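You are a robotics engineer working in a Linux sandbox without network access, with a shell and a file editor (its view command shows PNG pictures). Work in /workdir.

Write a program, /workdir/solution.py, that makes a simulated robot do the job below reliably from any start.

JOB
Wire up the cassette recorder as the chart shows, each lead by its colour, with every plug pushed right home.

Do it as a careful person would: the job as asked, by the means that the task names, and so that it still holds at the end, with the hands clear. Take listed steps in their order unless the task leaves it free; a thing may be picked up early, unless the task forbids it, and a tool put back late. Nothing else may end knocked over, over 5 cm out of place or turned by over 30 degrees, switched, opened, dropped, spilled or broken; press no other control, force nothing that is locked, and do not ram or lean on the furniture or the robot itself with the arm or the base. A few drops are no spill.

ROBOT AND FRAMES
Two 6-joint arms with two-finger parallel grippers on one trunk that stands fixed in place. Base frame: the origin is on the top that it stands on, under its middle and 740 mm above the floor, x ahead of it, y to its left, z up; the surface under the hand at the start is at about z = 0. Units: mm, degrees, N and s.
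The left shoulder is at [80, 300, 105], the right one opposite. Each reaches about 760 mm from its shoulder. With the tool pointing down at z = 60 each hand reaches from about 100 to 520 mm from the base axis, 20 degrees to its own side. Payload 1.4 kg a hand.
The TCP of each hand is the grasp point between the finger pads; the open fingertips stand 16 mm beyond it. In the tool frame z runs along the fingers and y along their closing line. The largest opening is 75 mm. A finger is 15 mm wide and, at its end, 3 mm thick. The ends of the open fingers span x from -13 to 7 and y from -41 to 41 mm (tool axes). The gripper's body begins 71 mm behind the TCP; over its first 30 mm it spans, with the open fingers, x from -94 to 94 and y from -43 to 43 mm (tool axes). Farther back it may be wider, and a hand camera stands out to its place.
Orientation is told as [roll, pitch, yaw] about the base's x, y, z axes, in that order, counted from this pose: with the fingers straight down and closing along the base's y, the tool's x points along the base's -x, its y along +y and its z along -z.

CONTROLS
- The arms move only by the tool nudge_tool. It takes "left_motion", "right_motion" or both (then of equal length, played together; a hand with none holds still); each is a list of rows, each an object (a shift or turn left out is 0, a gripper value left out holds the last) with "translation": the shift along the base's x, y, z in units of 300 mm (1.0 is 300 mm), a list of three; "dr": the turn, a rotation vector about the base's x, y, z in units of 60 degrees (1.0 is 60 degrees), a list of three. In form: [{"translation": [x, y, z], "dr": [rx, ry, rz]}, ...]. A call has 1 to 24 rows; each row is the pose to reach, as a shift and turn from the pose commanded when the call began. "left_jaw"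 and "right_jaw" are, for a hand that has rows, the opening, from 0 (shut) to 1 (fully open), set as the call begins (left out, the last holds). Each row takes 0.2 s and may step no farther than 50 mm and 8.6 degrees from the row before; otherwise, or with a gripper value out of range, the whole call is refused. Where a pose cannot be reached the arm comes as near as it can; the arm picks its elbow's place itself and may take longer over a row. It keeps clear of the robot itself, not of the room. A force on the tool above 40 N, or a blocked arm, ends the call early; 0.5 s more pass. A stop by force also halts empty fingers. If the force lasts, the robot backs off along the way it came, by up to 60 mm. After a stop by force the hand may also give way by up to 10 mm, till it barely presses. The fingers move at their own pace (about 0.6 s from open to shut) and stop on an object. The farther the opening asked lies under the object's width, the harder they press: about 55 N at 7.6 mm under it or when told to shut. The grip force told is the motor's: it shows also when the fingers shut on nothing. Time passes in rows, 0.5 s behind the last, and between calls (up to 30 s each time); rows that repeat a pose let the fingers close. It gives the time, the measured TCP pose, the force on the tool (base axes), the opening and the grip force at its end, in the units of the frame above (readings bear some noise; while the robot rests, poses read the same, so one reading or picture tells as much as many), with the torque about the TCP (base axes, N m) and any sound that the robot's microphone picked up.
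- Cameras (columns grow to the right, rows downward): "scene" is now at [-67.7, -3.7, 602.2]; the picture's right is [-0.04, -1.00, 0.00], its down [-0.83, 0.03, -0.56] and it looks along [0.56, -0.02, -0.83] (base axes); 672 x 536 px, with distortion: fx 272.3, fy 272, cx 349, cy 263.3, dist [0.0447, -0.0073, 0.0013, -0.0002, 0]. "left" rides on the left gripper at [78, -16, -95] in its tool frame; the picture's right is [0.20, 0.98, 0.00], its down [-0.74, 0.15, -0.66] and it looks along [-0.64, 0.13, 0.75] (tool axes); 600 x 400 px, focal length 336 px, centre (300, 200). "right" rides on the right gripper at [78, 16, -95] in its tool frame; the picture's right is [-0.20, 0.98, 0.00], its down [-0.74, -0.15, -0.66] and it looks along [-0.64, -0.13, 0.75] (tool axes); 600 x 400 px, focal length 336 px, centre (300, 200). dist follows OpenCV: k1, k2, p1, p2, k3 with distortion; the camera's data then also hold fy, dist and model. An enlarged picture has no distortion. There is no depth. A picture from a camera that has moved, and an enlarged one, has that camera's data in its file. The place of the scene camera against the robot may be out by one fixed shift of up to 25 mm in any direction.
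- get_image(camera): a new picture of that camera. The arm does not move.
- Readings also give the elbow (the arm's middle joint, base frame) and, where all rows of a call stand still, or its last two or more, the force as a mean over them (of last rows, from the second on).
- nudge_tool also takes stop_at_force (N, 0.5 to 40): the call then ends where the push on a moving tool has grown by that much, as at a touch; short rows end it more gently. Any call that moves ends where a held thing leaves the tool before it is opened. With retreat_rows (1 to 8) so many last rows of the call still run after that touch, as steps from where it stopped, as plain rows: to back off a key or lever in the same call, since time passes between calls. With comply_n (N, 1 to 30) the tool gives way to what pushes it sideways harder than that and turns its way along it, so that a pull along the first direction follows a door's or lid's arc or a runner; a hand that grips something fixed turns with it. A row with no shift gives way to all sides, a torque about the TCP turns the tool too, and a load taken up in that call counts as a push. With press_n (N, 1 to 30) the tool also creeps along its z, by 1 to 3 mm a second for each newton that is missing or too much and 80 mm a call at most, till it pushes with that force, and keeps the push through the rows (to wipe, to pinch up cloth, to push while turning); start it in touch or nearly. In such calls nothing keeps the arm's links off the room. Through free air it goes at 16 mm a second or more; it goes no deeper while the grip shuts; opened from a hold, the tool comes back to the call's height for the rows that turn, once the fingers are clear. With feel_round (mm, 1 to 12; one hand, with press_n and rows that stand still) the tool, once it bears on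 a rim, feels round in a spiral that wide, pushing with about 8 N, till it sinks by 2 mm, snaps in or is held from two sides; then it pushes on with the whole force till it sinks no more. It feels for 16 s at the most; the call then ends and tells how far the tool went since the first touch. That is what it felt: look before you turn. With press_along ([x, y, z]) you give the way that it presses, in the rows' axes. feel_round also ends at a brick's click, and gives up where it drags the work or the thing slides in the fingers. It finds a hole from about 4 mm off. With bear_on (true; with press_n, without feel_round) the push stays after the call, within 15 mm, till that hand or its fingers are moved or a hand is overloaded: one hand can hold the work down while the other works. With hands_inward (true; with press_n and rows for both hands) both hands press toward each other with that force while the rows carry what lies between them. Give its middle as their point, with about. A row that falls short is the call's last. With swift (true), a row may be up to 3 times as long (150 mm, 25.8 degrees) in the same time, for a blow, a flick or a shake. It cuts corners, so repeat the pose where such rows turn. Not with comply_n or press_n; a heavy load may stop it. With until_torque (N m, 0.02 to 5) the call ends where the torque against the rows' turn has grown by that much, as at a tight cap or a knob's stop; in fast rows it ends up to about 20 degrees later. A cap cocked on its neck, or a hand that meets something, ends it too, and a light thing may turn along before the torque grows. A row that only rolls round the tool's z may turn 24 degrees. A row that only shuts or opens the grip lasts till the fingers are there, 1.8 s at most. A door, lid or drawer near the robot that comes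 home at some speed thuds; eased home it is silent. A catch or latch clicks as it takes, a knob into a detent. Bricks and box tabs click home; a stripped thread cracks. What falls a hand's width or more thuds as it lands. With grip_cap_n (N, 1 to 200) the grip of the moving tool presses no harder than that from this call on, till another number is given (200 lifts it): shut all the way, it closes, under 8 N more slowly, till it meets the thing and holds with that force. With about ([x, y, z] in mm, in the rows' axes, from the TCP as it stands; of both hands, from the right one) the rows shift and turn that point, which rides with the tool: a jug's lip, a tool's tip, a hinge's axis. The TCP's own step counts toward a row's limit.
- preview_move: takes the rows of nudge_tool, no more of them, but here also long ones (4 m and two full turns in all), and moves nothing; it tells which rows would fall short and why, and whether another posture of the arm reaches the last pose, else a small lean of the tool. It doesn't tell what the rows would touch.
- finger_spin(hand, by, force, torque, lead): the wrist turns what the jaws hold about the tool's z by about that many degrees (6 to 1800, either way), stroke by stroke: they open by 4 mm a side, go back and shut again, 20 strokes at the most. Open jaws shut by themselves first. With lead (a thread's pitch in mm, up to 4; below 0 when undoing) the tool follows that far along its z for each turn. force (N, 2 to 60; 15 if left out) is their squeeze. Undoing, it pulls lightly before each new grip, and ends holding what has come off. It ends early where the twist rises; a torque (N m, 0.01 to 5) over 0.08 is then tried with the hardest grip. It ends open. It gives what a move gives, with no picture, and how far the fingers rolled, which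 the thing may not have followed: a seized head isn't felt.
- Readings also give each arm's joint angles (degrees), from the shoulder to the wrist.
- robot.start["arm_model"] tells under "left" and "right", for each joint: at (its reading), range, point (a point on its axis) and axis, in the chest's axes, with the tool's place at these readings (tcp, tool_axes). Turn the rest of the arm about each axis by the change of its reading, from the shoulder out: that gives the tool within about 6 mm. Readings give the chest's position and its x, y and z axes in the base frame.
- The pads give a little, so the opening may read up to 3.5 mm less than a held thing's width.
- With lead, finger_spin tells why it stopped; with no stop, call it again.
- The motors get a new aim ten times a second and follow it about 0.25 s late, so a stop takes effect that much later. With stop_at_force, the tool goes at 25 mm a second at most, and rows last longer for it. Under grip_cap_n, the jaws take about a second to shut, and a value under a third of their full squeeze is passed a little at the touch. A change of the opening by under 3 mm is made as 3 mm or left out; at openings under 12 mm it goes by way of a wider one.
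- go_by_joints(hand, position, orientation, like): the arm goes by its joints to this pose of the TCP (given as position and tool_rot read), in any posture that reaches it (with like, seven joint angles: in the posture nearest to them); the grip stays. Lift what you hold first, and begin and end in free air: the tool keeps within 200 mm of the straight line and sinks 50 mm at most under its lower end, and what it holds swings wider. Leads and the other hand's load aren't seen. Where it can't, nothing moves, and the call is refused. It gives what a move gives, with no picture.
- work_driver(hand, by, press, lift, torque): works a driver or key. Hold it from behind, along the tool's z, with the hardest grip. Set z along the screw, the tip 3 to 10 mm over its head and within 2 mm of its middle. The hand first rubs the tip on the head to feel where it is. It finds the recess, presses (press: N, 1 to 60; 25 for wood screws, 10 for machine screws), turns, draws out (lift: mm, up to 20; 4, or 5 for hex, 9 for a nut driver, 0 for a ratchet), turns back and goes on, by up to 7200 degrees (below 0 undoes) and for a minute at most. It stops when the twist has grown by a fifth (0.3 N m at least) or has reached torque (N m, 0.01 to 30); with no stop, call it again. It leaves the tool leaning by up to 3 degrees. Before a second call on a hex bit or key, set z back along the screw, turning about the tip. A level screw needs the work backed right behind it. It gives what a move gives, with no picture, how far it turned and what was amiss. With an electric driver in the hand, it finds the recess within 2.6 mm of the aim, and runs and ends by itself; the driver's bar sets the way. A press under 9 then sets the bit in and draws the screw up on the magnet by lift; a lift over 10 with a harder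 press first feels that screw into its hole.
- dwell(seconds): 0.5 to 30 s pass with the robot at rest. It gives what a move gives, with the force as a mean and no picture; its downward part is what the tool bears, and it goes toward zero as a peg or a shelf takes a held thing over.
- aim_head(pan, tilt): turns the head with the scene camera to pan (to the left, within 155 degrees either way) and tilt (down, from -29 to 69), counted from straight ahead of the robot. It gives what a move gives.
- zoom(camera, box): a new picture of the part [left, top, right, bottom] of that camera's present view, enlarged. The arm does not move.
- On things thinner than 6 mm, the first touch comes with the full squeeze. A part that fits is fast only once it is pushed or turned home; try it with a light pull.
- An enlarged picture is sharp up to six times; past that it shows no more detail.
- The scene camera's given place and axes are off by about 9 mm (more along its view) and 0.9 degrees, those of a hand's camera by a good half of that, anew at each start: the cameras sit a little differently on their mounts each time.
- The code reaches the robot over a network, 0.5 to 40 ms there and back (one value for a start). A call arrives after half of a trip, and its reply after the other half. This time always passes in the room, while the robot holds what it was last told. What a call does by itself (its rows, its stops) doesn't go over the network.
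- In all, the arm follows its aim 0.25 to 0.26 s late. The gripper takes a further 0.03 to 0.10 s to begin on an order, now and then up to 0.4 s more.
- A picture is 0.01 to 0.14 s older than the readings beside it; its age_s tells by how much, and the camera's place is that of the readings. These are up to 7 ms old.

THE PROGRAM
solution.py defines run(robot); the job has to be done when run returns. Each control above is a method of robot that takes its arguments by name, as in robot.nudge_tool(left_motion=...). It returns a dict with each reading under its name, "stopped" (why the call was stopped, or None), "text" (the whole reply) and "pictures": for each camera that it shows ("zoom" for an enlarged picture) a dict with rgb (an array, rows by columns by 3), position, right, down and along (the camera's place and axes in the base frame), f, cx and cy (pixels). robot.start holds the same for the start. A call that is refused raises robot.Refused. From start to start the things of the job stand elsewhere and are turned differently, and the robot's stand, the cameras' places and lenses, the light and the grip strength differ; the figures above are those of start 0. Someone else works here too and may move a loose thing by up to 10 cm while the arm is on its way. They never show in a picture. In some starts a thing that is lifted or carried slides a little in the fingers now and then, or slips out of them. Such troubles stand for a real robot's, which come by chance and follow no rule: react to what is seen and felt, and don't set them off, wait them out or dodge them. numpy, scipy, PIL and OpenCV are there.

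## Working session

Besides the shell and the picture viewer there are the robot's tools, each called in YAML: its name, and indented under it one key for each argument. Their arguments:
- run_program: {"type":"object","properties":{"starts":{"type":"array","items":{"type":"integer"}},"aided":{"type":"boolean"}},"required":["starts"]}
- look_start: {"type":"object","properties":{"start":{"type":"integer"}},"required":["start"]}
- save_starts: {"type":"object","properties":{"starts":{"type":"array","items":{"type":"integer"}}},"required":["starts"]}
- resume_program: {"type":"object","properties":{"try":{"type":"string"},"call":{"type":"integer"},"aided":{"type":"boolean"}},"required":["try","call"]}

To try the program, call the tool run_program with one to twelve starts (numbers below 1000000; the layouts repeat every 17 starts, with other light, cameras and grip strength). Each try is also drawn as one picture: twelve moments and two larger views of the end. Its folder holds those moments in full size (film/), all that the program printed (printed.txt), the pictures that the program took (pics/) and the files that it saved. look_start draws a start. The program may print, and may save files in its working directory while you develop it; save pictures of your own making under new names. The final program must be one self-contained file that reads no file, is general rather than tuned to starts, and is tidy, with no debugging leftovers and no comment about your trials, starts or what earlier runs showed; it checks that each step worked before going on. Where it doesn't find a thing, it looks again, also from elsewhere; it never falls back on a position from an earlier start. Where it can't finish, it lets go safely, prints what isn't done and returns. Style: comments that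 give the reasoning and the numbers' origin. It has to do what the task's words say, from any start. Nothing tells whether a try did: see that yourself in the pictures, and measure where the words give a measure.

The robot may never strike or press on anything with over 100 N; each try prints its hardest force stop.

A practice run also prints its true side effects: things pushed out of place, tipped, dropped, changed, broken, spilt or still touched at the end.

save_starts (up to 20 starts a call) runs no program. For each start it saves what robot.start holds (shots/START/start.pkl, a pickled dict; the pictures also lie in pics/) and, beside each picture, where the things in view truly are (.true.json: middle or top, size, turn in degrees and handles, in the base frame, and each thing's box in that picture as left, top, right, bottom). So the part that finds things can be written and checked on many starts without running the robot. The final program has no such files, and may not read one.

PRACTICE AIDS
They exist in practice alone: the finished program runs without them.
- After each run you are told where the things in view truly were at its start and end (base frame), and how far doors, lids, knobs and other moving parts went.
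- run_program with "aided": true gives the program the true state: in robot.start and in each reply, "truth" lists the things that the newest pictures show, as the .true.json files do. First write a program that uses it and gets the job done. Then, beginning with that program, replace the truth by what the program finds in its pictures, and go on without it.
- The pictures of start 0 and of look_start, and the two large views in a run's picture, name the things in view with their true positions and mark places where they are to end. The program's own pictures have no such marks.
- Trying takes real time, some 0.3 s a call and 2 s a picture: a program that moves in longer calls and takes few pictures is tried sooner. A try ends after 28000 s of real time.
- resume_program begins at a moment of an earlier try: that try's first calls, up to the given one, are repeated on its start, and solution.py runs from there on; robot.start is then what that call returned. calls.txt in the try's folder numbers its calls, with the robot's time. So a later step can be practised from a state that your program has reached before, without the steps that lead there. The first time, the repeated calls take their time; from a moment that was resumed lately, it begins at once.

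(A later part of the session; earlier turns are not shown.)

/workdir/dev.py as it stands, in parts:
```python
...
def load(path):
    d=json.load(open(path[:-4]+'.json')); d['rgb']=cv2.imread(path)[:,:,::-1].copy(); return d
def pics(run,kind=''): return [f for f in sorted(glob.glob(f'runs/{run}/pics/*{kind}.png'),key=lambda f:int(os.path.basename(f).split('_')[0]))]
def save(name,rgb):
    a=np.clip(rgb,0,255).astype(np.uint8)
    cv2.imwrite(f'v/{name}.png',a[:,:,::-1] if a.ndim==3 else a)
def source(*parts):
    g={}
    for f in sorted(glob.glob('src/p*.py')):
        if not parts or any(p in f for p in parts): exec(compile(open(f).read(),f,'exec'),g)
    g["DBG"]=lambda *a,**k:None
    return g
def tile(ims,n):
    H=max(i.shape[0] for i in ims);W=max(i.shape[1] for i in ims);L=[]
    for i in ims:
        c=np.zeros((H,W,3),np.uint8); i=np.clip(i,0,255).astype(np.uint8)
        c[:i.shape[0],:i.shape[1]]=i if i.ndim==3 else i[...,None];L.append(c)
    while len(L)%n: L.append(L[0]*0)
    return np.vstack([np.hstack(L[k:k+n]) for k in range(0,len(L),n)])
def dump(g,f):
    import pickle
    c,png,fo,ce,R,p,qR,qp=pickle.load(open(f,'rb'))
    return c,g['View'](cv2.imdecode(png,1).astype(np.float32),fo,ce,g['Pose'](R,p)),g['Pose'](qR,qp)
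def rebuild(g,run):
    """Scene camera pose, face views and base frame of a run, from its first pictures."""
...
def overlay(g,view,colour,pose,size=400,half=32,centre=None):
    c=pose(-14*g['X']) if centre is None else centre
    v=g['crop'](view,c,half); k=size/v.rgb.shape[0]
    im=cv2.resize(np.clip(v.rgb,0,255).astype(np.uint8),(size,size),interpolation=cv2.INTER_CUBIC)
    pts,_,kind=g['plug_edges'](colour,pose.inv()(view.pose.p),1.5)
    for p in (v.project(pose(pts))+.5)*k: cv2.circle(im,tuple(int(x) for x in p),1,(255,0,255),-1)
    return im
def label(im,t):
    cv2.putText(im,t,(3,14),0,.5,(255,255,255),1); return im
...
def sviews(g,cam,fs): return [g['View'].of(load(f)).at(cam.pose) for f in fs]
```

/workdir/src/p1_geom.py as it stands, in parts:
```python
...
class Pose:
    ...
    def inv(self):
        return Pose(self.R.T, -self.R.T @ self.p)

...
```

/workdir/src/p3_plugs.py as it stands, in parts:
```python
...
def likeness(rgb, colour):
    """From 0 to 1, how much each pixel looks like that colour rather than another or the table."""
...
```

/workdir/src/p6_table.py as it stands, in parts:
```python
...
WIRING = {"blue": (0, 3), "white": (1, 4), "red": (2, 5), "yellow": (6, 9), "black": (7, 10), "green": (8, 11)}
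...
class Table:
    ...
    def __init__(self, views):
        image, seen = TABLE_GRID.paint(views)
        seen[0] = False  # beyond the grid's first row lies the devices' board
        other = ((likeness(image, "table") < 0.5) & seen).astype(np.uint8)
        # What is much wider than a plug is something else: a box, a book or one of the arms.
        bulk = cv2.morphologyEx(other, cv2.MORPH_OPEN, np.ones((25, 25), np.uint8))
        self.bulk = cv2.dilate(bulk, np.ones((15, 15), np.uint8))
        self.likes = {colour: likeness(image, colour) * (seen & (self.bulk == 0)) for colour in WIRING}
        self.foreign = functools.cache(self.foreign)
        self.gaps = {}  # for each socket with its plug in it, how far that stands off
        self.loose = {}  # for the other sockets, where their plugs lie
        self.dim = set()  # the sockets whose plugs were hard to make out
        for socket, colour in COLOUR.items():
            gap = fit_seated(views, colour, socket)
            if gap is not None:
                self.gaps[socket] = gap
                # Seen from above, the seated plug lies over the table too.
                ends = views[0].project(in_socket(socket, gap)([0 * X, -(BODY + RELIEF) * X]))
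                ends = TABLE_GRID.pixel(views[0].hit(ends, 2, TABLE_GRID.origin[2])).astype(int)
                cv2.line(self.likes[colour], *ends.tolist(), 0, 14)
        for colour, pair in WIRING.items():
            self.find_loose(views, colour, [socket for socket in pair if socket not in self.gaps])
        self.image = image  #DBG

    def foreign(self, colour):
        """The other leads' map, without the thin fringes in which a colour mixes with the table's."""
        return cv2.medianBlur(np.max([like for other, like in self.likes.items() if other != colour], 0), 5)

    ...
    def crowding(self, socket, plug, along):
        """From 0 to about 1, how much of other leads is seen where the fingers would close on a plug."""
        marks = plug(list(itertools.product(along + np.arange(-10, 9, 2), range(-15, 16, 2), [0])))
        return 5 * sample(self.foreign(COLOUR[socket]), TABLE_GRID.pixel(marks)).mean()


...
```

View /workdir/v/a.png

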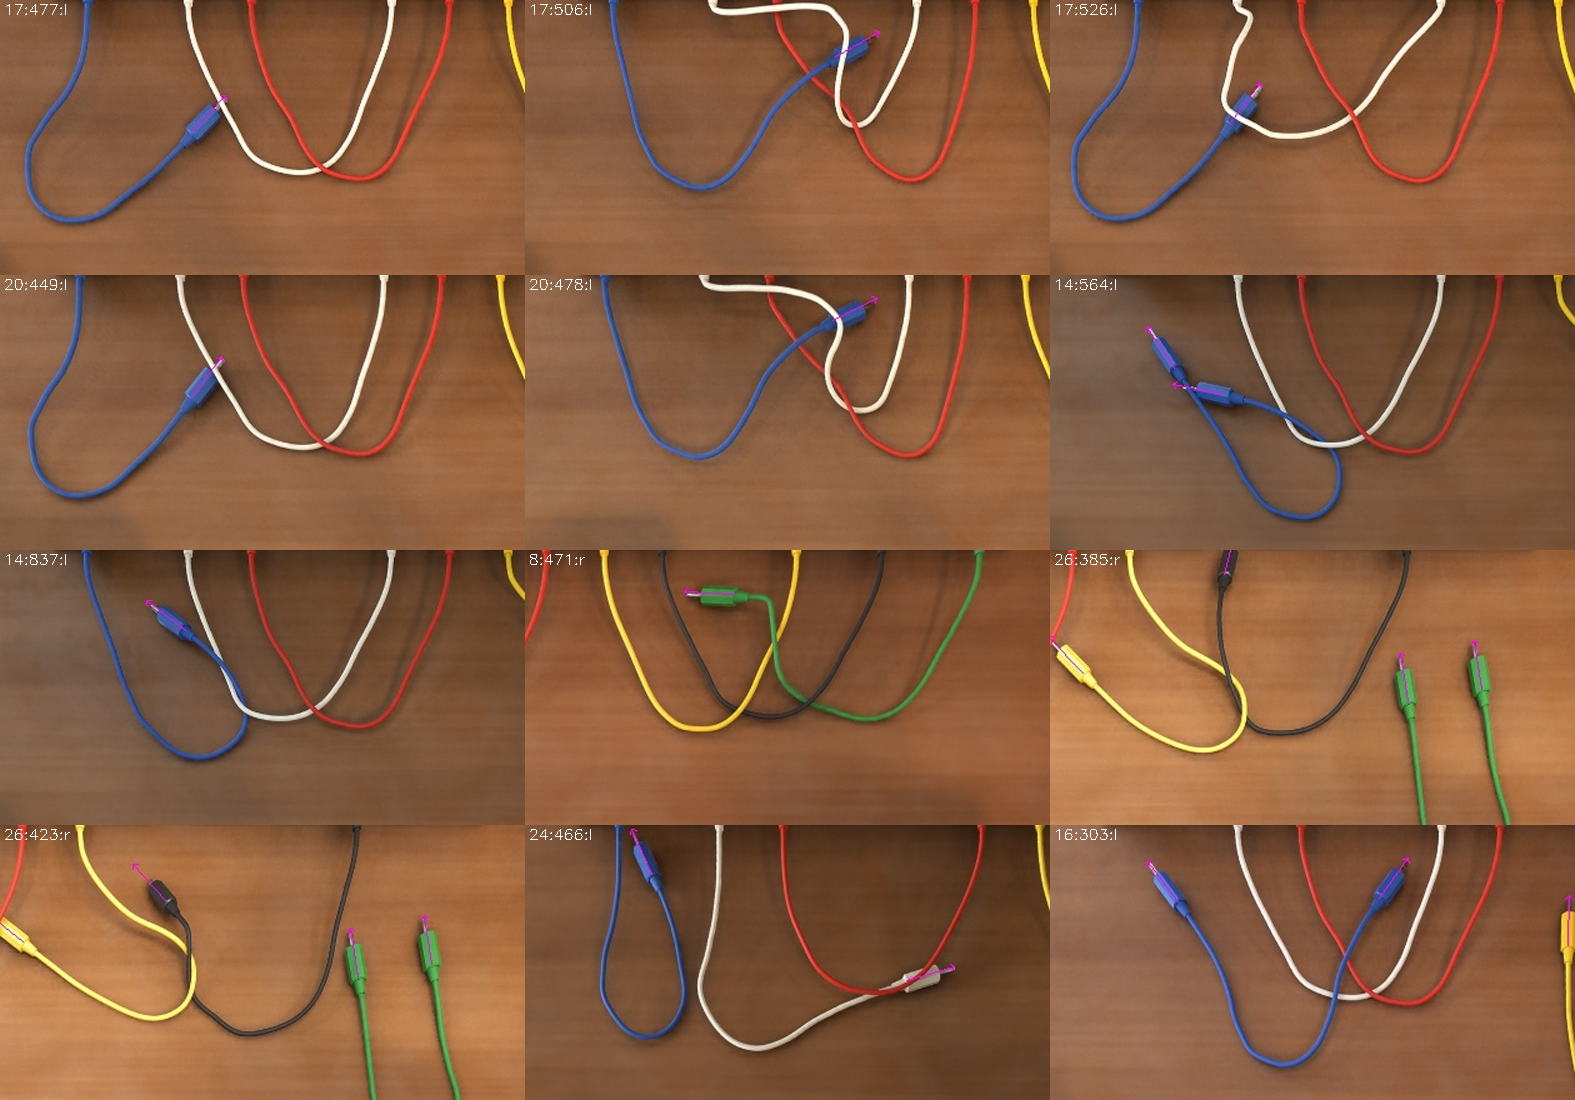

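```bash
cd /workdir; python3 sm.py 018_start8 | sed -n 5,9p | cut -c1-250; grep -E "^(3[4-8][0-9]) (seat|push|table)" runs/018_start26/log.txt | cut -c1-140; cat > t.py <<'E'
from dev import *
g=source()
ims=[]
def nearest(run,tag,lo,hi):
    return [f for f in sorted(glob.glob(f'runs/{run}/d*_{tag}.pkl')) if lo<=int(os.path.basename(f)[1:5])<=hi]
for run,lo,hi,k in (('018_start16',303,330,2),('018_start24',489,579,7),('018_start26',39,66,1)):
    for f in nearest(run,'held',lo,hi)[:k]:
        c,v,p=dump(g,f); ims.append(label(overlay(g,v,c,p,310,16,p(-24*g['X'])),run[4:]+os.path.basename(f)[:5]))
save('a',tile(ims,5))
E
python3 t.py
```

```text
116 T2+10 0(-136,231,20)l c0.0/0.0 r1.37 H(27 -10 -0 0.65) L1.4 E(5.4 -0. 0.2) P20/22N:0.3
152 T3+9 7(-64,-109,28)r c0.12/0.0 r1.37 H(26 -10 0 0.66) L2.3 L1.7 L1.4 E(3.4 -0.1 0.1) P20/21N:0.2
189 T4+8 11(-123,-313,-57)r c0.0/0.0 r1.58 LF LF d(1.3 -2.5 blind) H(26 -10 1 0.61) L1.2 L2.1 L1.4 E(6.9 -0. 0.1) P20/21N:-0.0
226 T5+7 8(-81,-273,-72)l c0.91/0.0 r2.68 SHIFT[8 right -81.1 -273.1 -72 -80. -263.1 14 -14 -25. 0.]
250 T5+7 8(-56,-272,-3)r c0.01/0.0 r1.32 H(37 -6 -6 0.34) ASIDE[8 -50. -102.1 40]
340 seat (10, (-0.9), 0.36, 1.0)
348 table (gaps, 0:-0.7 2:-0.6 5:-0.6 10:-0.0, poses, 1@-101/223/44 3@-28/284/22 4@-50/98/5 6@-93/-78/53 7@-48/-120/12 8@-108/-243/10 9@-121
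367 push 16/12N:-0.2 20/19N:-0.2
368 seat (0, (-0.7), 0.42, 1.0)
372 seat (2, (-0.6), 0.44, 1.0)
373 seat (5, (-0.7), 0.48, 1.0)
374 seat (6, (-0.1), 0.48, 0.67)
377 seat (10, (-1.3), 0.37, 1.0)
385 table (gaps, 0:-0.7 2:-0.6 5:-0.7 6:-0.1 10:-0.4, poses, 1@-101/223/44 3@-28/284/22 4@-50/98/5 7@-6/-105/-12 8@-108/-243/9 9@-92/31/44 1
```

View /workdir/v/a.png

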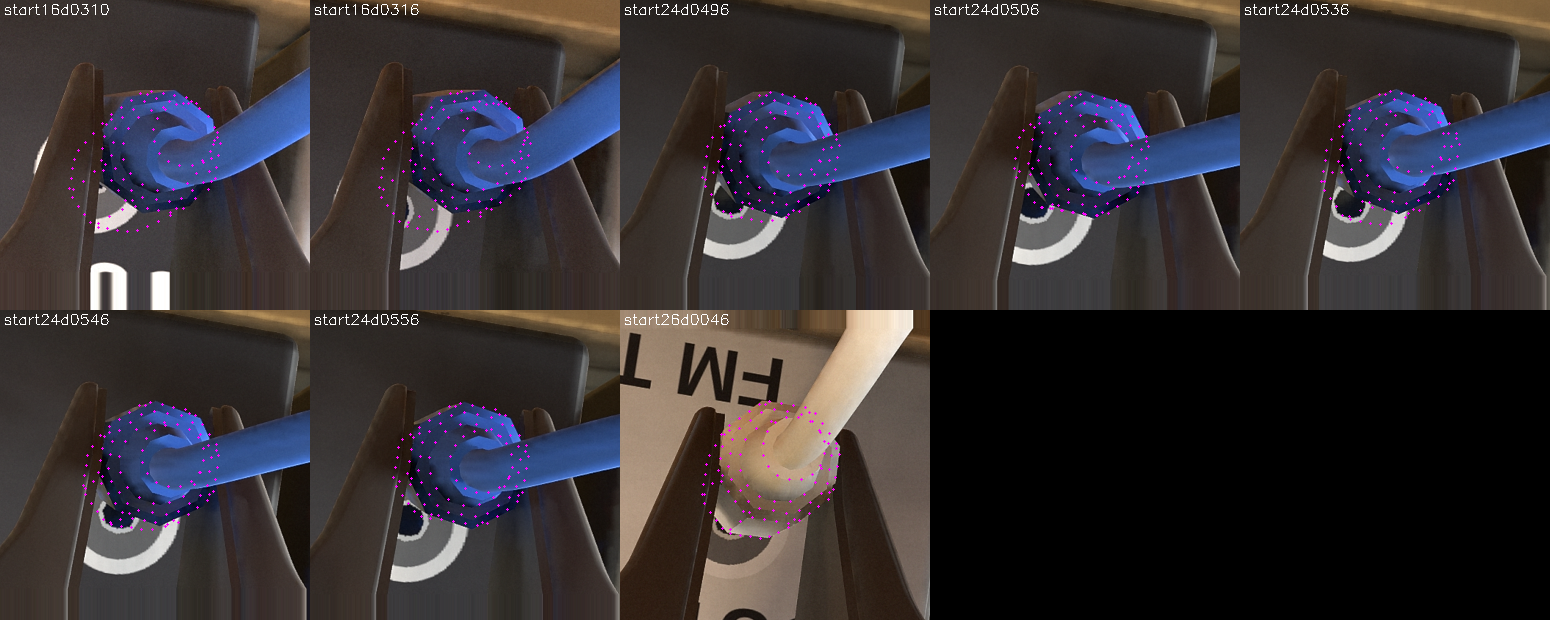

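```bash
cd /workdir; cat > trans.py <<'E'
from dev import *
import re,pickle
SY=np.array([297.0,221,173,110,66,22,-22,-66,-110,-168,-233,-307]); PAIRS=[(0,3),(1,4),(2,5),(6,9),(7,10),(8,11)]
PT={a:sum(p)-a for p in PAIRS for a in p}
def steps(run):
    S=[]
    for l in open(f'runs/{run}/log.txt'):
        n,tag,rest=l.rstrip().split(' ',2)
        if tag=='table':
            S.append(dict(run=run,n=int(n),gaps={int(a):float(b) for a,b in re.findall(r'(\d+):(-?[\d.]+)',rest)},
               loose={int(k):np.array([x,y,w],float) for k,x,y,w in re.findall(r'(\d+)@(-?\d+)/(-?\d+)/(-?\d+)',rest)},ev=[]))
        elif S and tag not in('seat','lying','look'): S[-1]['ev'].append((tag,rest,[float(x) for x in re.findall(r'-?\d+\.?\d*',rest)]))
    return S
def allruns(lo=18): return [r[5:] for r in sorted(glob.glob('runs/0*')) if int(r[5:8])>=lo and os.path.exists(r+'/log.txt')]
def transitions(lo=18):
    T=[]
    for r in allruns(lo):
        S=steps(r); T+=list(zip(S,S[1:]))
    return T
E
cat > t.py <<'E'
from trans import *
g=source()
T=transitions(); out=pickle.load(open('v/tables.pkl','rb'))
for s in out:
    S=[dict(run=s,n=n,gaps=ga,loose={k:np.array(v) for k,v in lo.items()},ev=[]) for n,ga,lo,_,_ in out[s]]; T+=list(zip(S,S[1:]))
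D=[]
for a,b in T:
    new=set(b['gaps'])-set(a['gaps'])
    if len(new)==1:
        s=new.pop(); o=PT[s]
        if s in a['loose'] and o in a['loose'] and o in b['loose']:
            m=1 if s<o else -1; M=np.array([1,m,m]); z=np.array([0,SY[s],0])
            p=g['dragged'](g['lying'](*a['loose'][o]),g['lying'](*a['loose'][s]),s)
            D.append(np.r_[(a['loose'][s]-z)*M,(a['loose'][o]-z)*M,(b['loose'][o]-z)*M,(np.r_[p.p[:2],g['yaw_of'](p)]-z)*M])
D=np.array(D); print(len(D)); e=D[:,6:9]-D[:,9:12]; print('old sd',e.std(0),'mad',np.median(abs(e),0))
from scipy.optimize import least_squares
def fit(F,y,name):
    r=least_squares(lambda w:F@w-y,np.zeros(F.shape[1]),loss='soft_l1',f_scale=4); res=F@r.x-y
    print(name,r.x.round(3).tolist(),'sd',res.std().round(1),'mad',np.median(abs(res)).round(1),'p90',np.percentile(abs(res),90).round(1)); return res
one=np.ones(len(D))
for k,nm in enumerate('xyw'):
    fit(np.c_[D[:,:3],one],D[:,6+k]-D[:,3+k],nm+' 3')
    fit(np.c_[D[:,:6],one],D[:,6+k]-D[:,3+k],nm+' 6')
    fit(np.c_[D[:,:3],np.minimum(D[:,1]+40,0),one],D[:,6+k]-D[:,3+k],nm+' kink')
print(np.round(D[D[:,1]<-60][:,:9]).astype(int)[:14])
pickle.dump(D,open('v/drag.pkl','wb'))
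E
python3 t.py
```

```text
108
old sd [ 8.03 15.68 12.79] mad [4.64 4.08 5.25]
x 3 [-0.077, 0.133, -0.062, 6.557] sd 7.6 mad 3.5 p90 13.8
x 6 [-0.001, 0.03, -0.085, -0.074, 0.105, 0.11, 12.875] sd 7.0 mad 2.9 p90 12.2
x kink [-0.099, 0.26, -0.064, -0.199, 6.116] sd 7.4 mad 2.8 p90 12.4
y 3 [0.223, -0.082, 0.286, 1.492] sd 15.8 mad 3.3 p90 10.6
y 6 [0.205, -0.13, 0.464, 0.022, 0.046, -0.211, 4.278] sd 15.8 mad 3.2 p90 11.4
y kink [0.216, -0.056, 0.277, -0.041, 1.209] sd 15.8 mad 3.4 p90 11.1
w 3 [0.423, 0.271, -0.216, 11.091] sd 12.3 mad 5.6 p90 16.1
w 6 [0.202, 0.07, 0.005, 0.23, 0.206, -0.5, 24.611] sd 13.2 mad 4.4 p90 14.8
w kink [0.414, 0.365, -0.223, -0.162, 10.905] sd 12.3 mad 5.1 p90 15.1
[[-108 -116    3  -83 -152   11  -82 -160  -49]
 [ -75  -68   18  -56 -125   17  -55 -135  -12]
 [ -96 -130    6 -111 -188    8 -108 -196  -65]
 [ -95 -126   -9 -122 -171    0 -119 -182  -65]
 [ -54 -100    0  -54 -160    0  -55 -165  -41]
 [ -73  -94    1  -73 -154    1  -72 -161  -45]
 [ -69  -83   20  -48 -139   20  -50 -149  -32]
 [-121 -116   -4  -89 -157    4  -91 -162  -52]
 [ -83  -93    6  -78 -153    5  -76 -162  -47]
 [ -65  -83  -10  -75 -142  -10  -75 -147  -42]
 [ -69 -136   21  -47 -192   21  -50 -195  -49]
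 [ -88 -105    4  -83 -165    4  -83 -172  -51]
 [ -35  -85    2  -32 -145    2  -35 -147  -31]
 [-127  -93    1 -126 -153    1 -133 -178  -63]]
```

```bash
cd /workdir; cat > t.py <<'E'
from trans import *
from scipy.optimize import least_squares
g=source()
D=pickle.load(open('v/drag.pkl','rb')); D=D[abs(D[:,7]-D[:,4])<60]
def fit(F,y,name):
    r=least_squares(lambda w:F@w-y,np.zeros(F.shape[1]),loss='soft_l1',f_scale=4); res=F@r.x-y
    print(name,r.x.round(3).tolist(),'sd',res.std().round(1),'mad',np.median(abs(res)).round(1),'p90',np.percentile(abs(res),90).round(1)); return r.x,res
one=np.ones(len(D)); print(len(D))
w,_=fit(np.c_[D[:,6:8],one],D[:,8],'natural')
fit(np.c_[D[:,6:8],D[:,6]*D[:,7]/100,one],D[:,8],'natural xy')
fit(np.c_[D[:,6:8],D[:,5],one],D[:,8],'natural + old yaw')
fit(np.c_[D[:,3:6],one],D[:,8],'from old')
for k,nm in enumerate('xy'):
    fit(np.c_[D[:,3:6],one],D[:,6+k]-D[:,3+k],nm+' own')
    fit(np.c_[D[:,3],np.maximum(D[:,4],-100),D[:,5],one],D[:,6+k]-D[:,3+k],nm+' own kink')
    fit(np.c_[D[:,0],np.maximum(D[:,1],-40),D[:,2],one],D[:,6+k]-D[:,3+k],nm+' moved kink')
print('shifts: from, goal, got, other')
for a,b in transitions():
    for tag,rest,v in a['ev']:
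        if tag in('shift','aside') and int(v[0]) in b['loose']:
            s=int(v[0]); o=PT[s]; m=1 if o<s else -1
            goal=np.array(v[4:7] if tag=='shift' else v[1:4]); got=b['loose'][s]
            if o in a['gaps']:
                rel=lambda p:np.array([p[0],m*(p[1]-SY[o]),m*p[2]]).round().astype(int)
                if a['run'] in('018_start14',) and a['n']>530: continue
                print('S',rel(goal),rel(got),round(w@[*rel(got)[:2],1]),end=' | ')
print()
for a,b in transitions():
    for tag,rest,v in a['ev']:
        if tag in('shift',) and int(v[0]) in b['loose']:
            s=int(v[0]); o=PT[s]; m=1 if o<s else -1
            goal=np.array(v[4:7]); got=b['loose'][s]
            if o in a['loose'] and o in b['loose'] and not (a['run'] in('018_start14',) and a['n']>530):
                M=np.array([1,m,m]); f=lambda p:(p*M).round().astype(int)
                print('L',f(goal-a['loose'][s]),f(got-goal),f(b['loose'][o]-a['loose'][o]),end=' | ')
E
python3 t.py | sed 's/  */ /g; s/\[ /[/g'
```

```text
107
natural [0.423, 0.267, 28.338] sd 14.5 mad 2.9 p90 9.4
natural xy [0.727, 0.415, 0.251, 45.009] sd 15.0 mad 1.8 p90 6.7
natural + old yaw [0.399, 0.265, 0.149, 25.963] sd 13.0 mad 3.2 p90 10.3
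from old [0.411, 0.283, 0.178, 28.226] sd 13.7 mad 3.6 p90 15.8
x own [-0.067, 0.136, 0.019, 15.263] sd 6.9 mad 2.9 p90 12.1
x own kink [-0.098, 0.295, 0.035, 22.737] sd 6.9 mad 2.9 p90 11.0
x moved kink [-0.114, 0.31, -0.081, 4.618] sd 7.2 mad 3.3 p90 11.5
y own [0.202, -0.073, -0.024, -3.178] sd 6.4 mad 3.0 p90 10.6
y own kink [0.219, -0.106, -0.034, -3.211] sd 6.9 mad 3.5 p90 11.3
y moved kink [0.232, -0.125, 0.25, 2.971] sd 6.6 mad 3.7 p90 11.5
shifts: from, goal, got, other
S [-95 -64 -24] [-90 -71 -41] -29 | S [-95 -44 -19] [-90 -68 -42] -28 | S [-125 -38 -28] [-129 -63 -58] -43 | S [-125 -143 -60] [-122 -141 -63] -61 | S [-125 -171 -40] [-134 -178 -71] -76 | S [-95 -178 -40] [-100 -182 -58] -63 | S [-110 -152 -40] [-114 -158 -61] -62 | S [-80 -128 -35] [-81 -130 -42] -41 | S [-110 -150 -40] [-114 -153 -55] -61 | S [-50 -166 -34] [-34 -165 -45] -30 | S [-65 -144 -33] [-64 -145 -35] -37 | S [-95 -40 -18] [-73 -58 -10] -18 | S [-125 -38 -28] [-103 -29 10] -23 | S [-50 -108 -19] [-49 -109 -26] -21 | S [-50 -197 -40] [-45 -188 -59] -41 | S [-95 -58 -23] [-90 -77 -37] -30 | S [-80 -37 -12] [-70 -59 -28] -17 | S [-50 -39 -2] [-46 -44 -6] -3 | S [-95 -41 -18] [-90 -66 -39] -27 | S [-50 -204 -40] [-37 -187 -62] -37 | S [-95 -66 -25] [-81 -84 -40] -28 | S [-80 -44 -14] [-44 -48 -6] -3 | S [-110 -38 -23] [-108 -56 -41] -32 | S [-50 -35 -1] [-45 -45 -9] -3 | S [-50 -203 -40] [-52 -200 -47] -47 | S [-80 -209 -40] [-85 -210 -54] -64 | S [-95 -141 -40] [-97 -146 -55] -52 | S [-65 -148 -34] [-54 -157 -42] -36 | S [-95 -176 -40] [-82 -165 -45] -50 | S [-65 -154 -36] [-65 -155 -43] -41 | S [-95 -145 -40] [-96 -145 -52] -51 | S [-110 -44 -24] [-84 -89 -47] -31 | S [-125 -209 -40] [-113 -208 -72] -75 | S [-125 -208 -40] [-130 -208 -79] -82 | S [-125 -208 -40] [-131 -209 -78] -83 | S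 [-80 -169 -40] [-81 -171 -51] -52 | S [-50 -171 -35] [-51 -172 -43] -39 | S [-95 -145 -40] [-95 -146 -50] -51 | S [-110 -125 -40] [-111 -124 -46] -52 | S [-65 -36 -6] [-58 -31 4] -4 | S [-50 -134 -26] [-50 -135 -51] -29 | S [-80 -35 -12] [-64 -31 3] -7 | S [-50 -92 -15] [-52 -94 -22] -19 | S [-110 -131 -40] [-111 -134 -54] -54 | S [-125 -154 -40] [-130 -159 -67] -69 | S [-80 -139 -37] [-82 -138 -43] -43 | S [-125 -150 -40] [-130 -157 -67] -69 | S [-125 -177 -40] [-133 -183 -71] -77 | S [-95 -173 -40] [-101 -180 -60] -62 | S [-95 -61 -23] [-94 -74 -43] -31 | S [-80 -44 -14] [-56 -34 3] -4 | S [-50 -205 -40] [-47 -205 -86] -46 | 
L [-44 20 -11] [2 -1 -1] [-7 -4 -20] | L [49 0 8] [1 -1 2] [1 5 20] | L [-56 -130 -15] [-10 13 -32] [7 8 6] | L [40 30 32] [-3 -1 -9] [1 1 2] | L [50 -100 -5] [-2 -2 0] [2 14 41] | L [38 0 12] [-1 1 1] [3 3 11] | L [34 20 14] [0 -3 0] [2 2 4] | L [12 10 22] [-2 -3 -17] [0 0 -2] | L [17 0 17] [-4 1 -13] [1 0 -1] | L [-11 0 13] [-4 0 -17] [0 0 0] | L [19 0 17] [-3 -1 -13] [0 0 0] | L [38 -10 9] [1 0 3] [3 3 15] | L [48 0 16] [0 0 2] [6 4 18] | L [7 20 5] [1 1 0] [0 0 -1] | L [55 -10 15] [-2 1 -1] [5 9 20] | L [45 20 17] [-1 -2 1] [4 5 15] | L [19 10 4] [-1 0 1] [0 0 0] | L [-29 0 -7] [1 1 6] [0 0 1] | L [59 0 13] [-1 -2 3] [2 1 3] | L [3 20 3] [0 -2 1] [0 0 0] | L [45 -20 2] [1 1 2] [1 5 19] | L [79 20 31] [-1 0 2] [9 13 37] | L [55 0 15] [0 0 3] [2 6 23] | L [2 20 4] [1 -2 2] [0 0 -1] | 
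```

```bash
cd /workdir; cat > t.py <<'E'
from trans import *
g=source(); X=g['X']; R=[]
for r in allruns():
    base=rebuild(g,r)[2]; seen=set()
    for S in steps(r):
        for tag,rest,v in S['ev']:
            if tag=='plan':
                key=(round(v[0]/4),round(v[1]/4),round(v[3]/4))
                if key in seen: continue
                seen.add(key)
                t=base.inv()@g['lying'](v[0],v[1],v[3])@g['GRIP']
                hand='N' if 'None' in rest else 'l' if 'left' in rest else 'r'
                side=1 if t.p[1]>0 else -1
                w=t(-190*g['Z'])
                R.append((hand,side,v[0],v[1],v[3],np.hypot(w[0]-80,w[1]-300*side),np.degrees(np.arctan2(w[1]-300*side,w[0]-80))*side,v[3]*side,any(e[0]=='stop' for e in S['ev']),r[4:]))
for x in sorted(R,key=lambda x:x[5]):
    own=x[0]==('l' if x[1]>0 else 'r')
    if not own or x[5]<125 or x[8]: print(x[0],'own' if own else '   ',*np.round(x[2:8]).astype(int),'STOP'*x[8],end=' | ')
E
python3 t.py; python3 - <<'E'
import pickle
s=pickle.load(open('/workdir/shots/0/start.pkl','rb')); m=s['arm_model']['left']
print()
for k in ('range','point','at'): print(k,m[k])
print(m['tcp'])
E
```

```text
N     -143 -313 -21 33 1 21  | N     -133 -239 19 33 66 -19  | N     -129 -219 5 35 -65 -5  | r own -96 -240 6 43 -6 -6  | N     -117 309 -3 51 -49 -3  | N     -120 298 -3 58 -51 -3  | l own -109 288 -8 62 -47 -8 STOP | N     -98 -302 10 69 29 -10  | r own -95 -284 14 71 22 -14  | r own -95 -236 -9 74 -48 9  | r own -93 -211 -1 74 -32 1  | N     -110 303 2 82 51 2  | r own -95 -313 -3 86 36 3  | r own -105 -333 -9 87 -43 9  | l own -68 346 1 90 -7 1  | l own -63 336 7 95 -28 7  | r own -80 -121 33 99 -30 -33  | r own -52 -204 7 99 -11 -7  | r own -81 -119 37 100 -25 -37  | l own -90 220 -37 100 -22 -37  |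 l own -66 298 -20 100 1 -20  | r own -91 -117 42 100 -9 -42  | r own -75 -150 -7 102 -33 7  | l own -134 110 -9 102 -73 -9  | l own -99 209 -44 102 -19 -44  | r own -53 -255 -1 103 3 1  | r own -84 -133 37 106 -8 -37  | l own -114 206 -52 107 -9 -52  | r own -92 -87 42 107 -24 -42  | l own -70 238 -28 107 -22 -28  | l own -94 223 -43 108 -9 -43  | r own -69 -246 21 109 35 -21  | N     -129 -289 21 112 74 -21  | l own -107 158 -51 113 -2 -51  | r own -56 -272 -3 114 -24 3  | r own -36 -206 11 115 -2 -11  | r own -69 -149 20 116 -24 -20  | r own -35 -148 -2 117 -1 2  | r own -35 -274 -7 120 3 7  | r own -82 -309 -38 121 31 38  | l own -136 231 20 121 -74 20  | r own -98 -195 3 122 -59 -3  | l own -44 248 -6 123 16 -6  | l own -49 349 -2 123 25 -2  | N     -137 310 62 194 -62 62  | N     -133 -249 -71 204 -49 71  | N     -124 -216 -62 213 -56 62  | N     -130 -223 -67 216 -55 67  | N     -134 288 71 241 -59 71  | N     -122 251 63 260 -64 63  | r     -52 113 -25 265 -61 -25  | N     -47 -102 86 270 -9 -86  | l     -127 128 1 272 -84 -1  | l     -81 -273 -72 273 -45 72  | N     -173 243 80 280 -67 80  | l     -108 57 3 292 -82 -3  | l     -62 78 -6 298 -70 6  | N     -117 187 49 307 -72 49  | N     -130 225 67 308 -66 67  | N     -111 200 54 309 -68 54  | l     -68 13 -44 342 -66 44  | l     -97 75 -55 377 -70 55  | l     -129 50 -73 381 -68 73  | l     -85 87 -54 391 -69 54  | r     -124 108 63 393 -74 63  | l     -52 97 -47 394 -67 47  | l     -82 13 -49 397 -72 49  | l     -76 11 -48 398 -71 48  | r     -91 42 50 408 -72 50  | l     -73 12 -51 422 -68 51  | 
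range [[-148.0, 173.0], [-88.0, 118.0], [0.0, 0.0], [2.0, 175.0], [-88.0, 88.0], [2.0, 178.0], [-118.0, 118.0]]
point [[60.0, 300.0, -40.9], [80.0, 299.8, 0.0], [80.0, 299.8, 0.0], [100.1, 299.6, 263.3], [352.3, 297.0, 262.9], [390.7, 296.7, 188.3], [350.6, 296.8, 153.6]]
at [0.57, 4.37, 0.0, 99.49, 77.03, 89.57, 0.55]
[304.6, 295.9, 23.3]
```

```bash
cd /workdir; python3 - <<'E'
p='src/p6_table.py'; s=open(p).read()
s=s.replace('''        self.likes = {colour: likeness(image, colour) * (seen & (self.bulk == 0)) for colour in WIRING}
''','''        # Glare and shade turn patches of the table grey, but unlike a lead they have no sharp contrast.
        around = cv2.medianBlur(np.clip(image, 0, 255).astype(np.uint8), 41)
        contrast = np.linalg.norm(np.log((image + 12) / (around + 12.0)), axis=-1)
        weight = np.clip((contrast - 0.3) / 0.25, 0, 1).astype(np.float32) * (seen & (self.bulk == 0))
        self.likes = {colour: likeness(image, colour) * weight for colour in WIRING}
''')
open(p,'w').write(s)
E
cat >> dev.py <<'E'
def survey_at(g,run,n,_c={}):
    """The views of the survey logged as n."""
    if run not in _c:
        cam=rebuild(g,run)[0]
        S=[f for f in pics(run,'zoom') if json.load(open(f[:-4]+'.json'))['position'][2]>500][6:]
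        ns=[]; k=0
        for l in open(f'runs/{run}/log.txt'):
            w=l.split()
            if w[1]=='seat' or w[1]=='lying': pass
            if w[1]=='table': ns.append(int(w[0]))
        # a second look doubles the log numbers between tables
        groups=[S[i:i+4] for i in range(0,len(S),4)]
        _c[run]=(cam,ns,groups)
    cam,ns,groups=_c[run]
    assert len(groups)==len(ns),(len(groups),len(ns))
    return sviews(g,cam,groups[ns.index(n)])
E
cat > t.py <<'E'
from dev import *
g=source(); ims=[]
for r,n,h in (('018_start14',564,'l'),('018_start24',369,'l'),('018_start13',532,'m'),('018_start24',313,'r')):
    try: t=g['Table'](survey_at(g,r,n))
    except AssertionError as e: print(r,e); continue
    cut=lambda im: im[:220,160:580] if h=='l' else im[:220,500:920] if h=='r' else im[:220,330:750]
    print(r,n,{k:(p.p[:2].round(),round(g['yaw_of'](p)),round(float(t.crowding(k,p,-17.5)),2)) for k,p in t.loose.items()},t.dim)
    allm=np.max(list(t.likes.values()),0)
    ims+=[cut(t.image),cut(allm)*255,cut(np.dstack([t.likes['black'],t.likes['white'],t.foreign('blue')]))*255]
save('a',tile(ims,3))
E
python3 t.py | sed 's/array//g'
```

```text
018_start14 564 {0: (([-65., 294.]), 33, 0.0), 3: (([-102.,  267.]), 78, 0.03)} set()
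018_start24 369 {0: (([-99., 344.]), 38, 0.65), 3: (([-62., 297.]), 38, 0.71), 4: (([-129.,   50.]), -73, 0.91)} set()
018_start13 532 {2: (([-128.,  100.]), 67, 0.86), 6: (([-93.,  -6.]), 53, 0.56)} set()
018_start24 313 {0: (([-99., 344.]), 38, 0.65), 3: (([-62., 297.]), 38, 0.71), 4: (([-129.,   50.]), -73, 0.93), 8: (([ -34., -252.]), 0, 0.27)} set()
```

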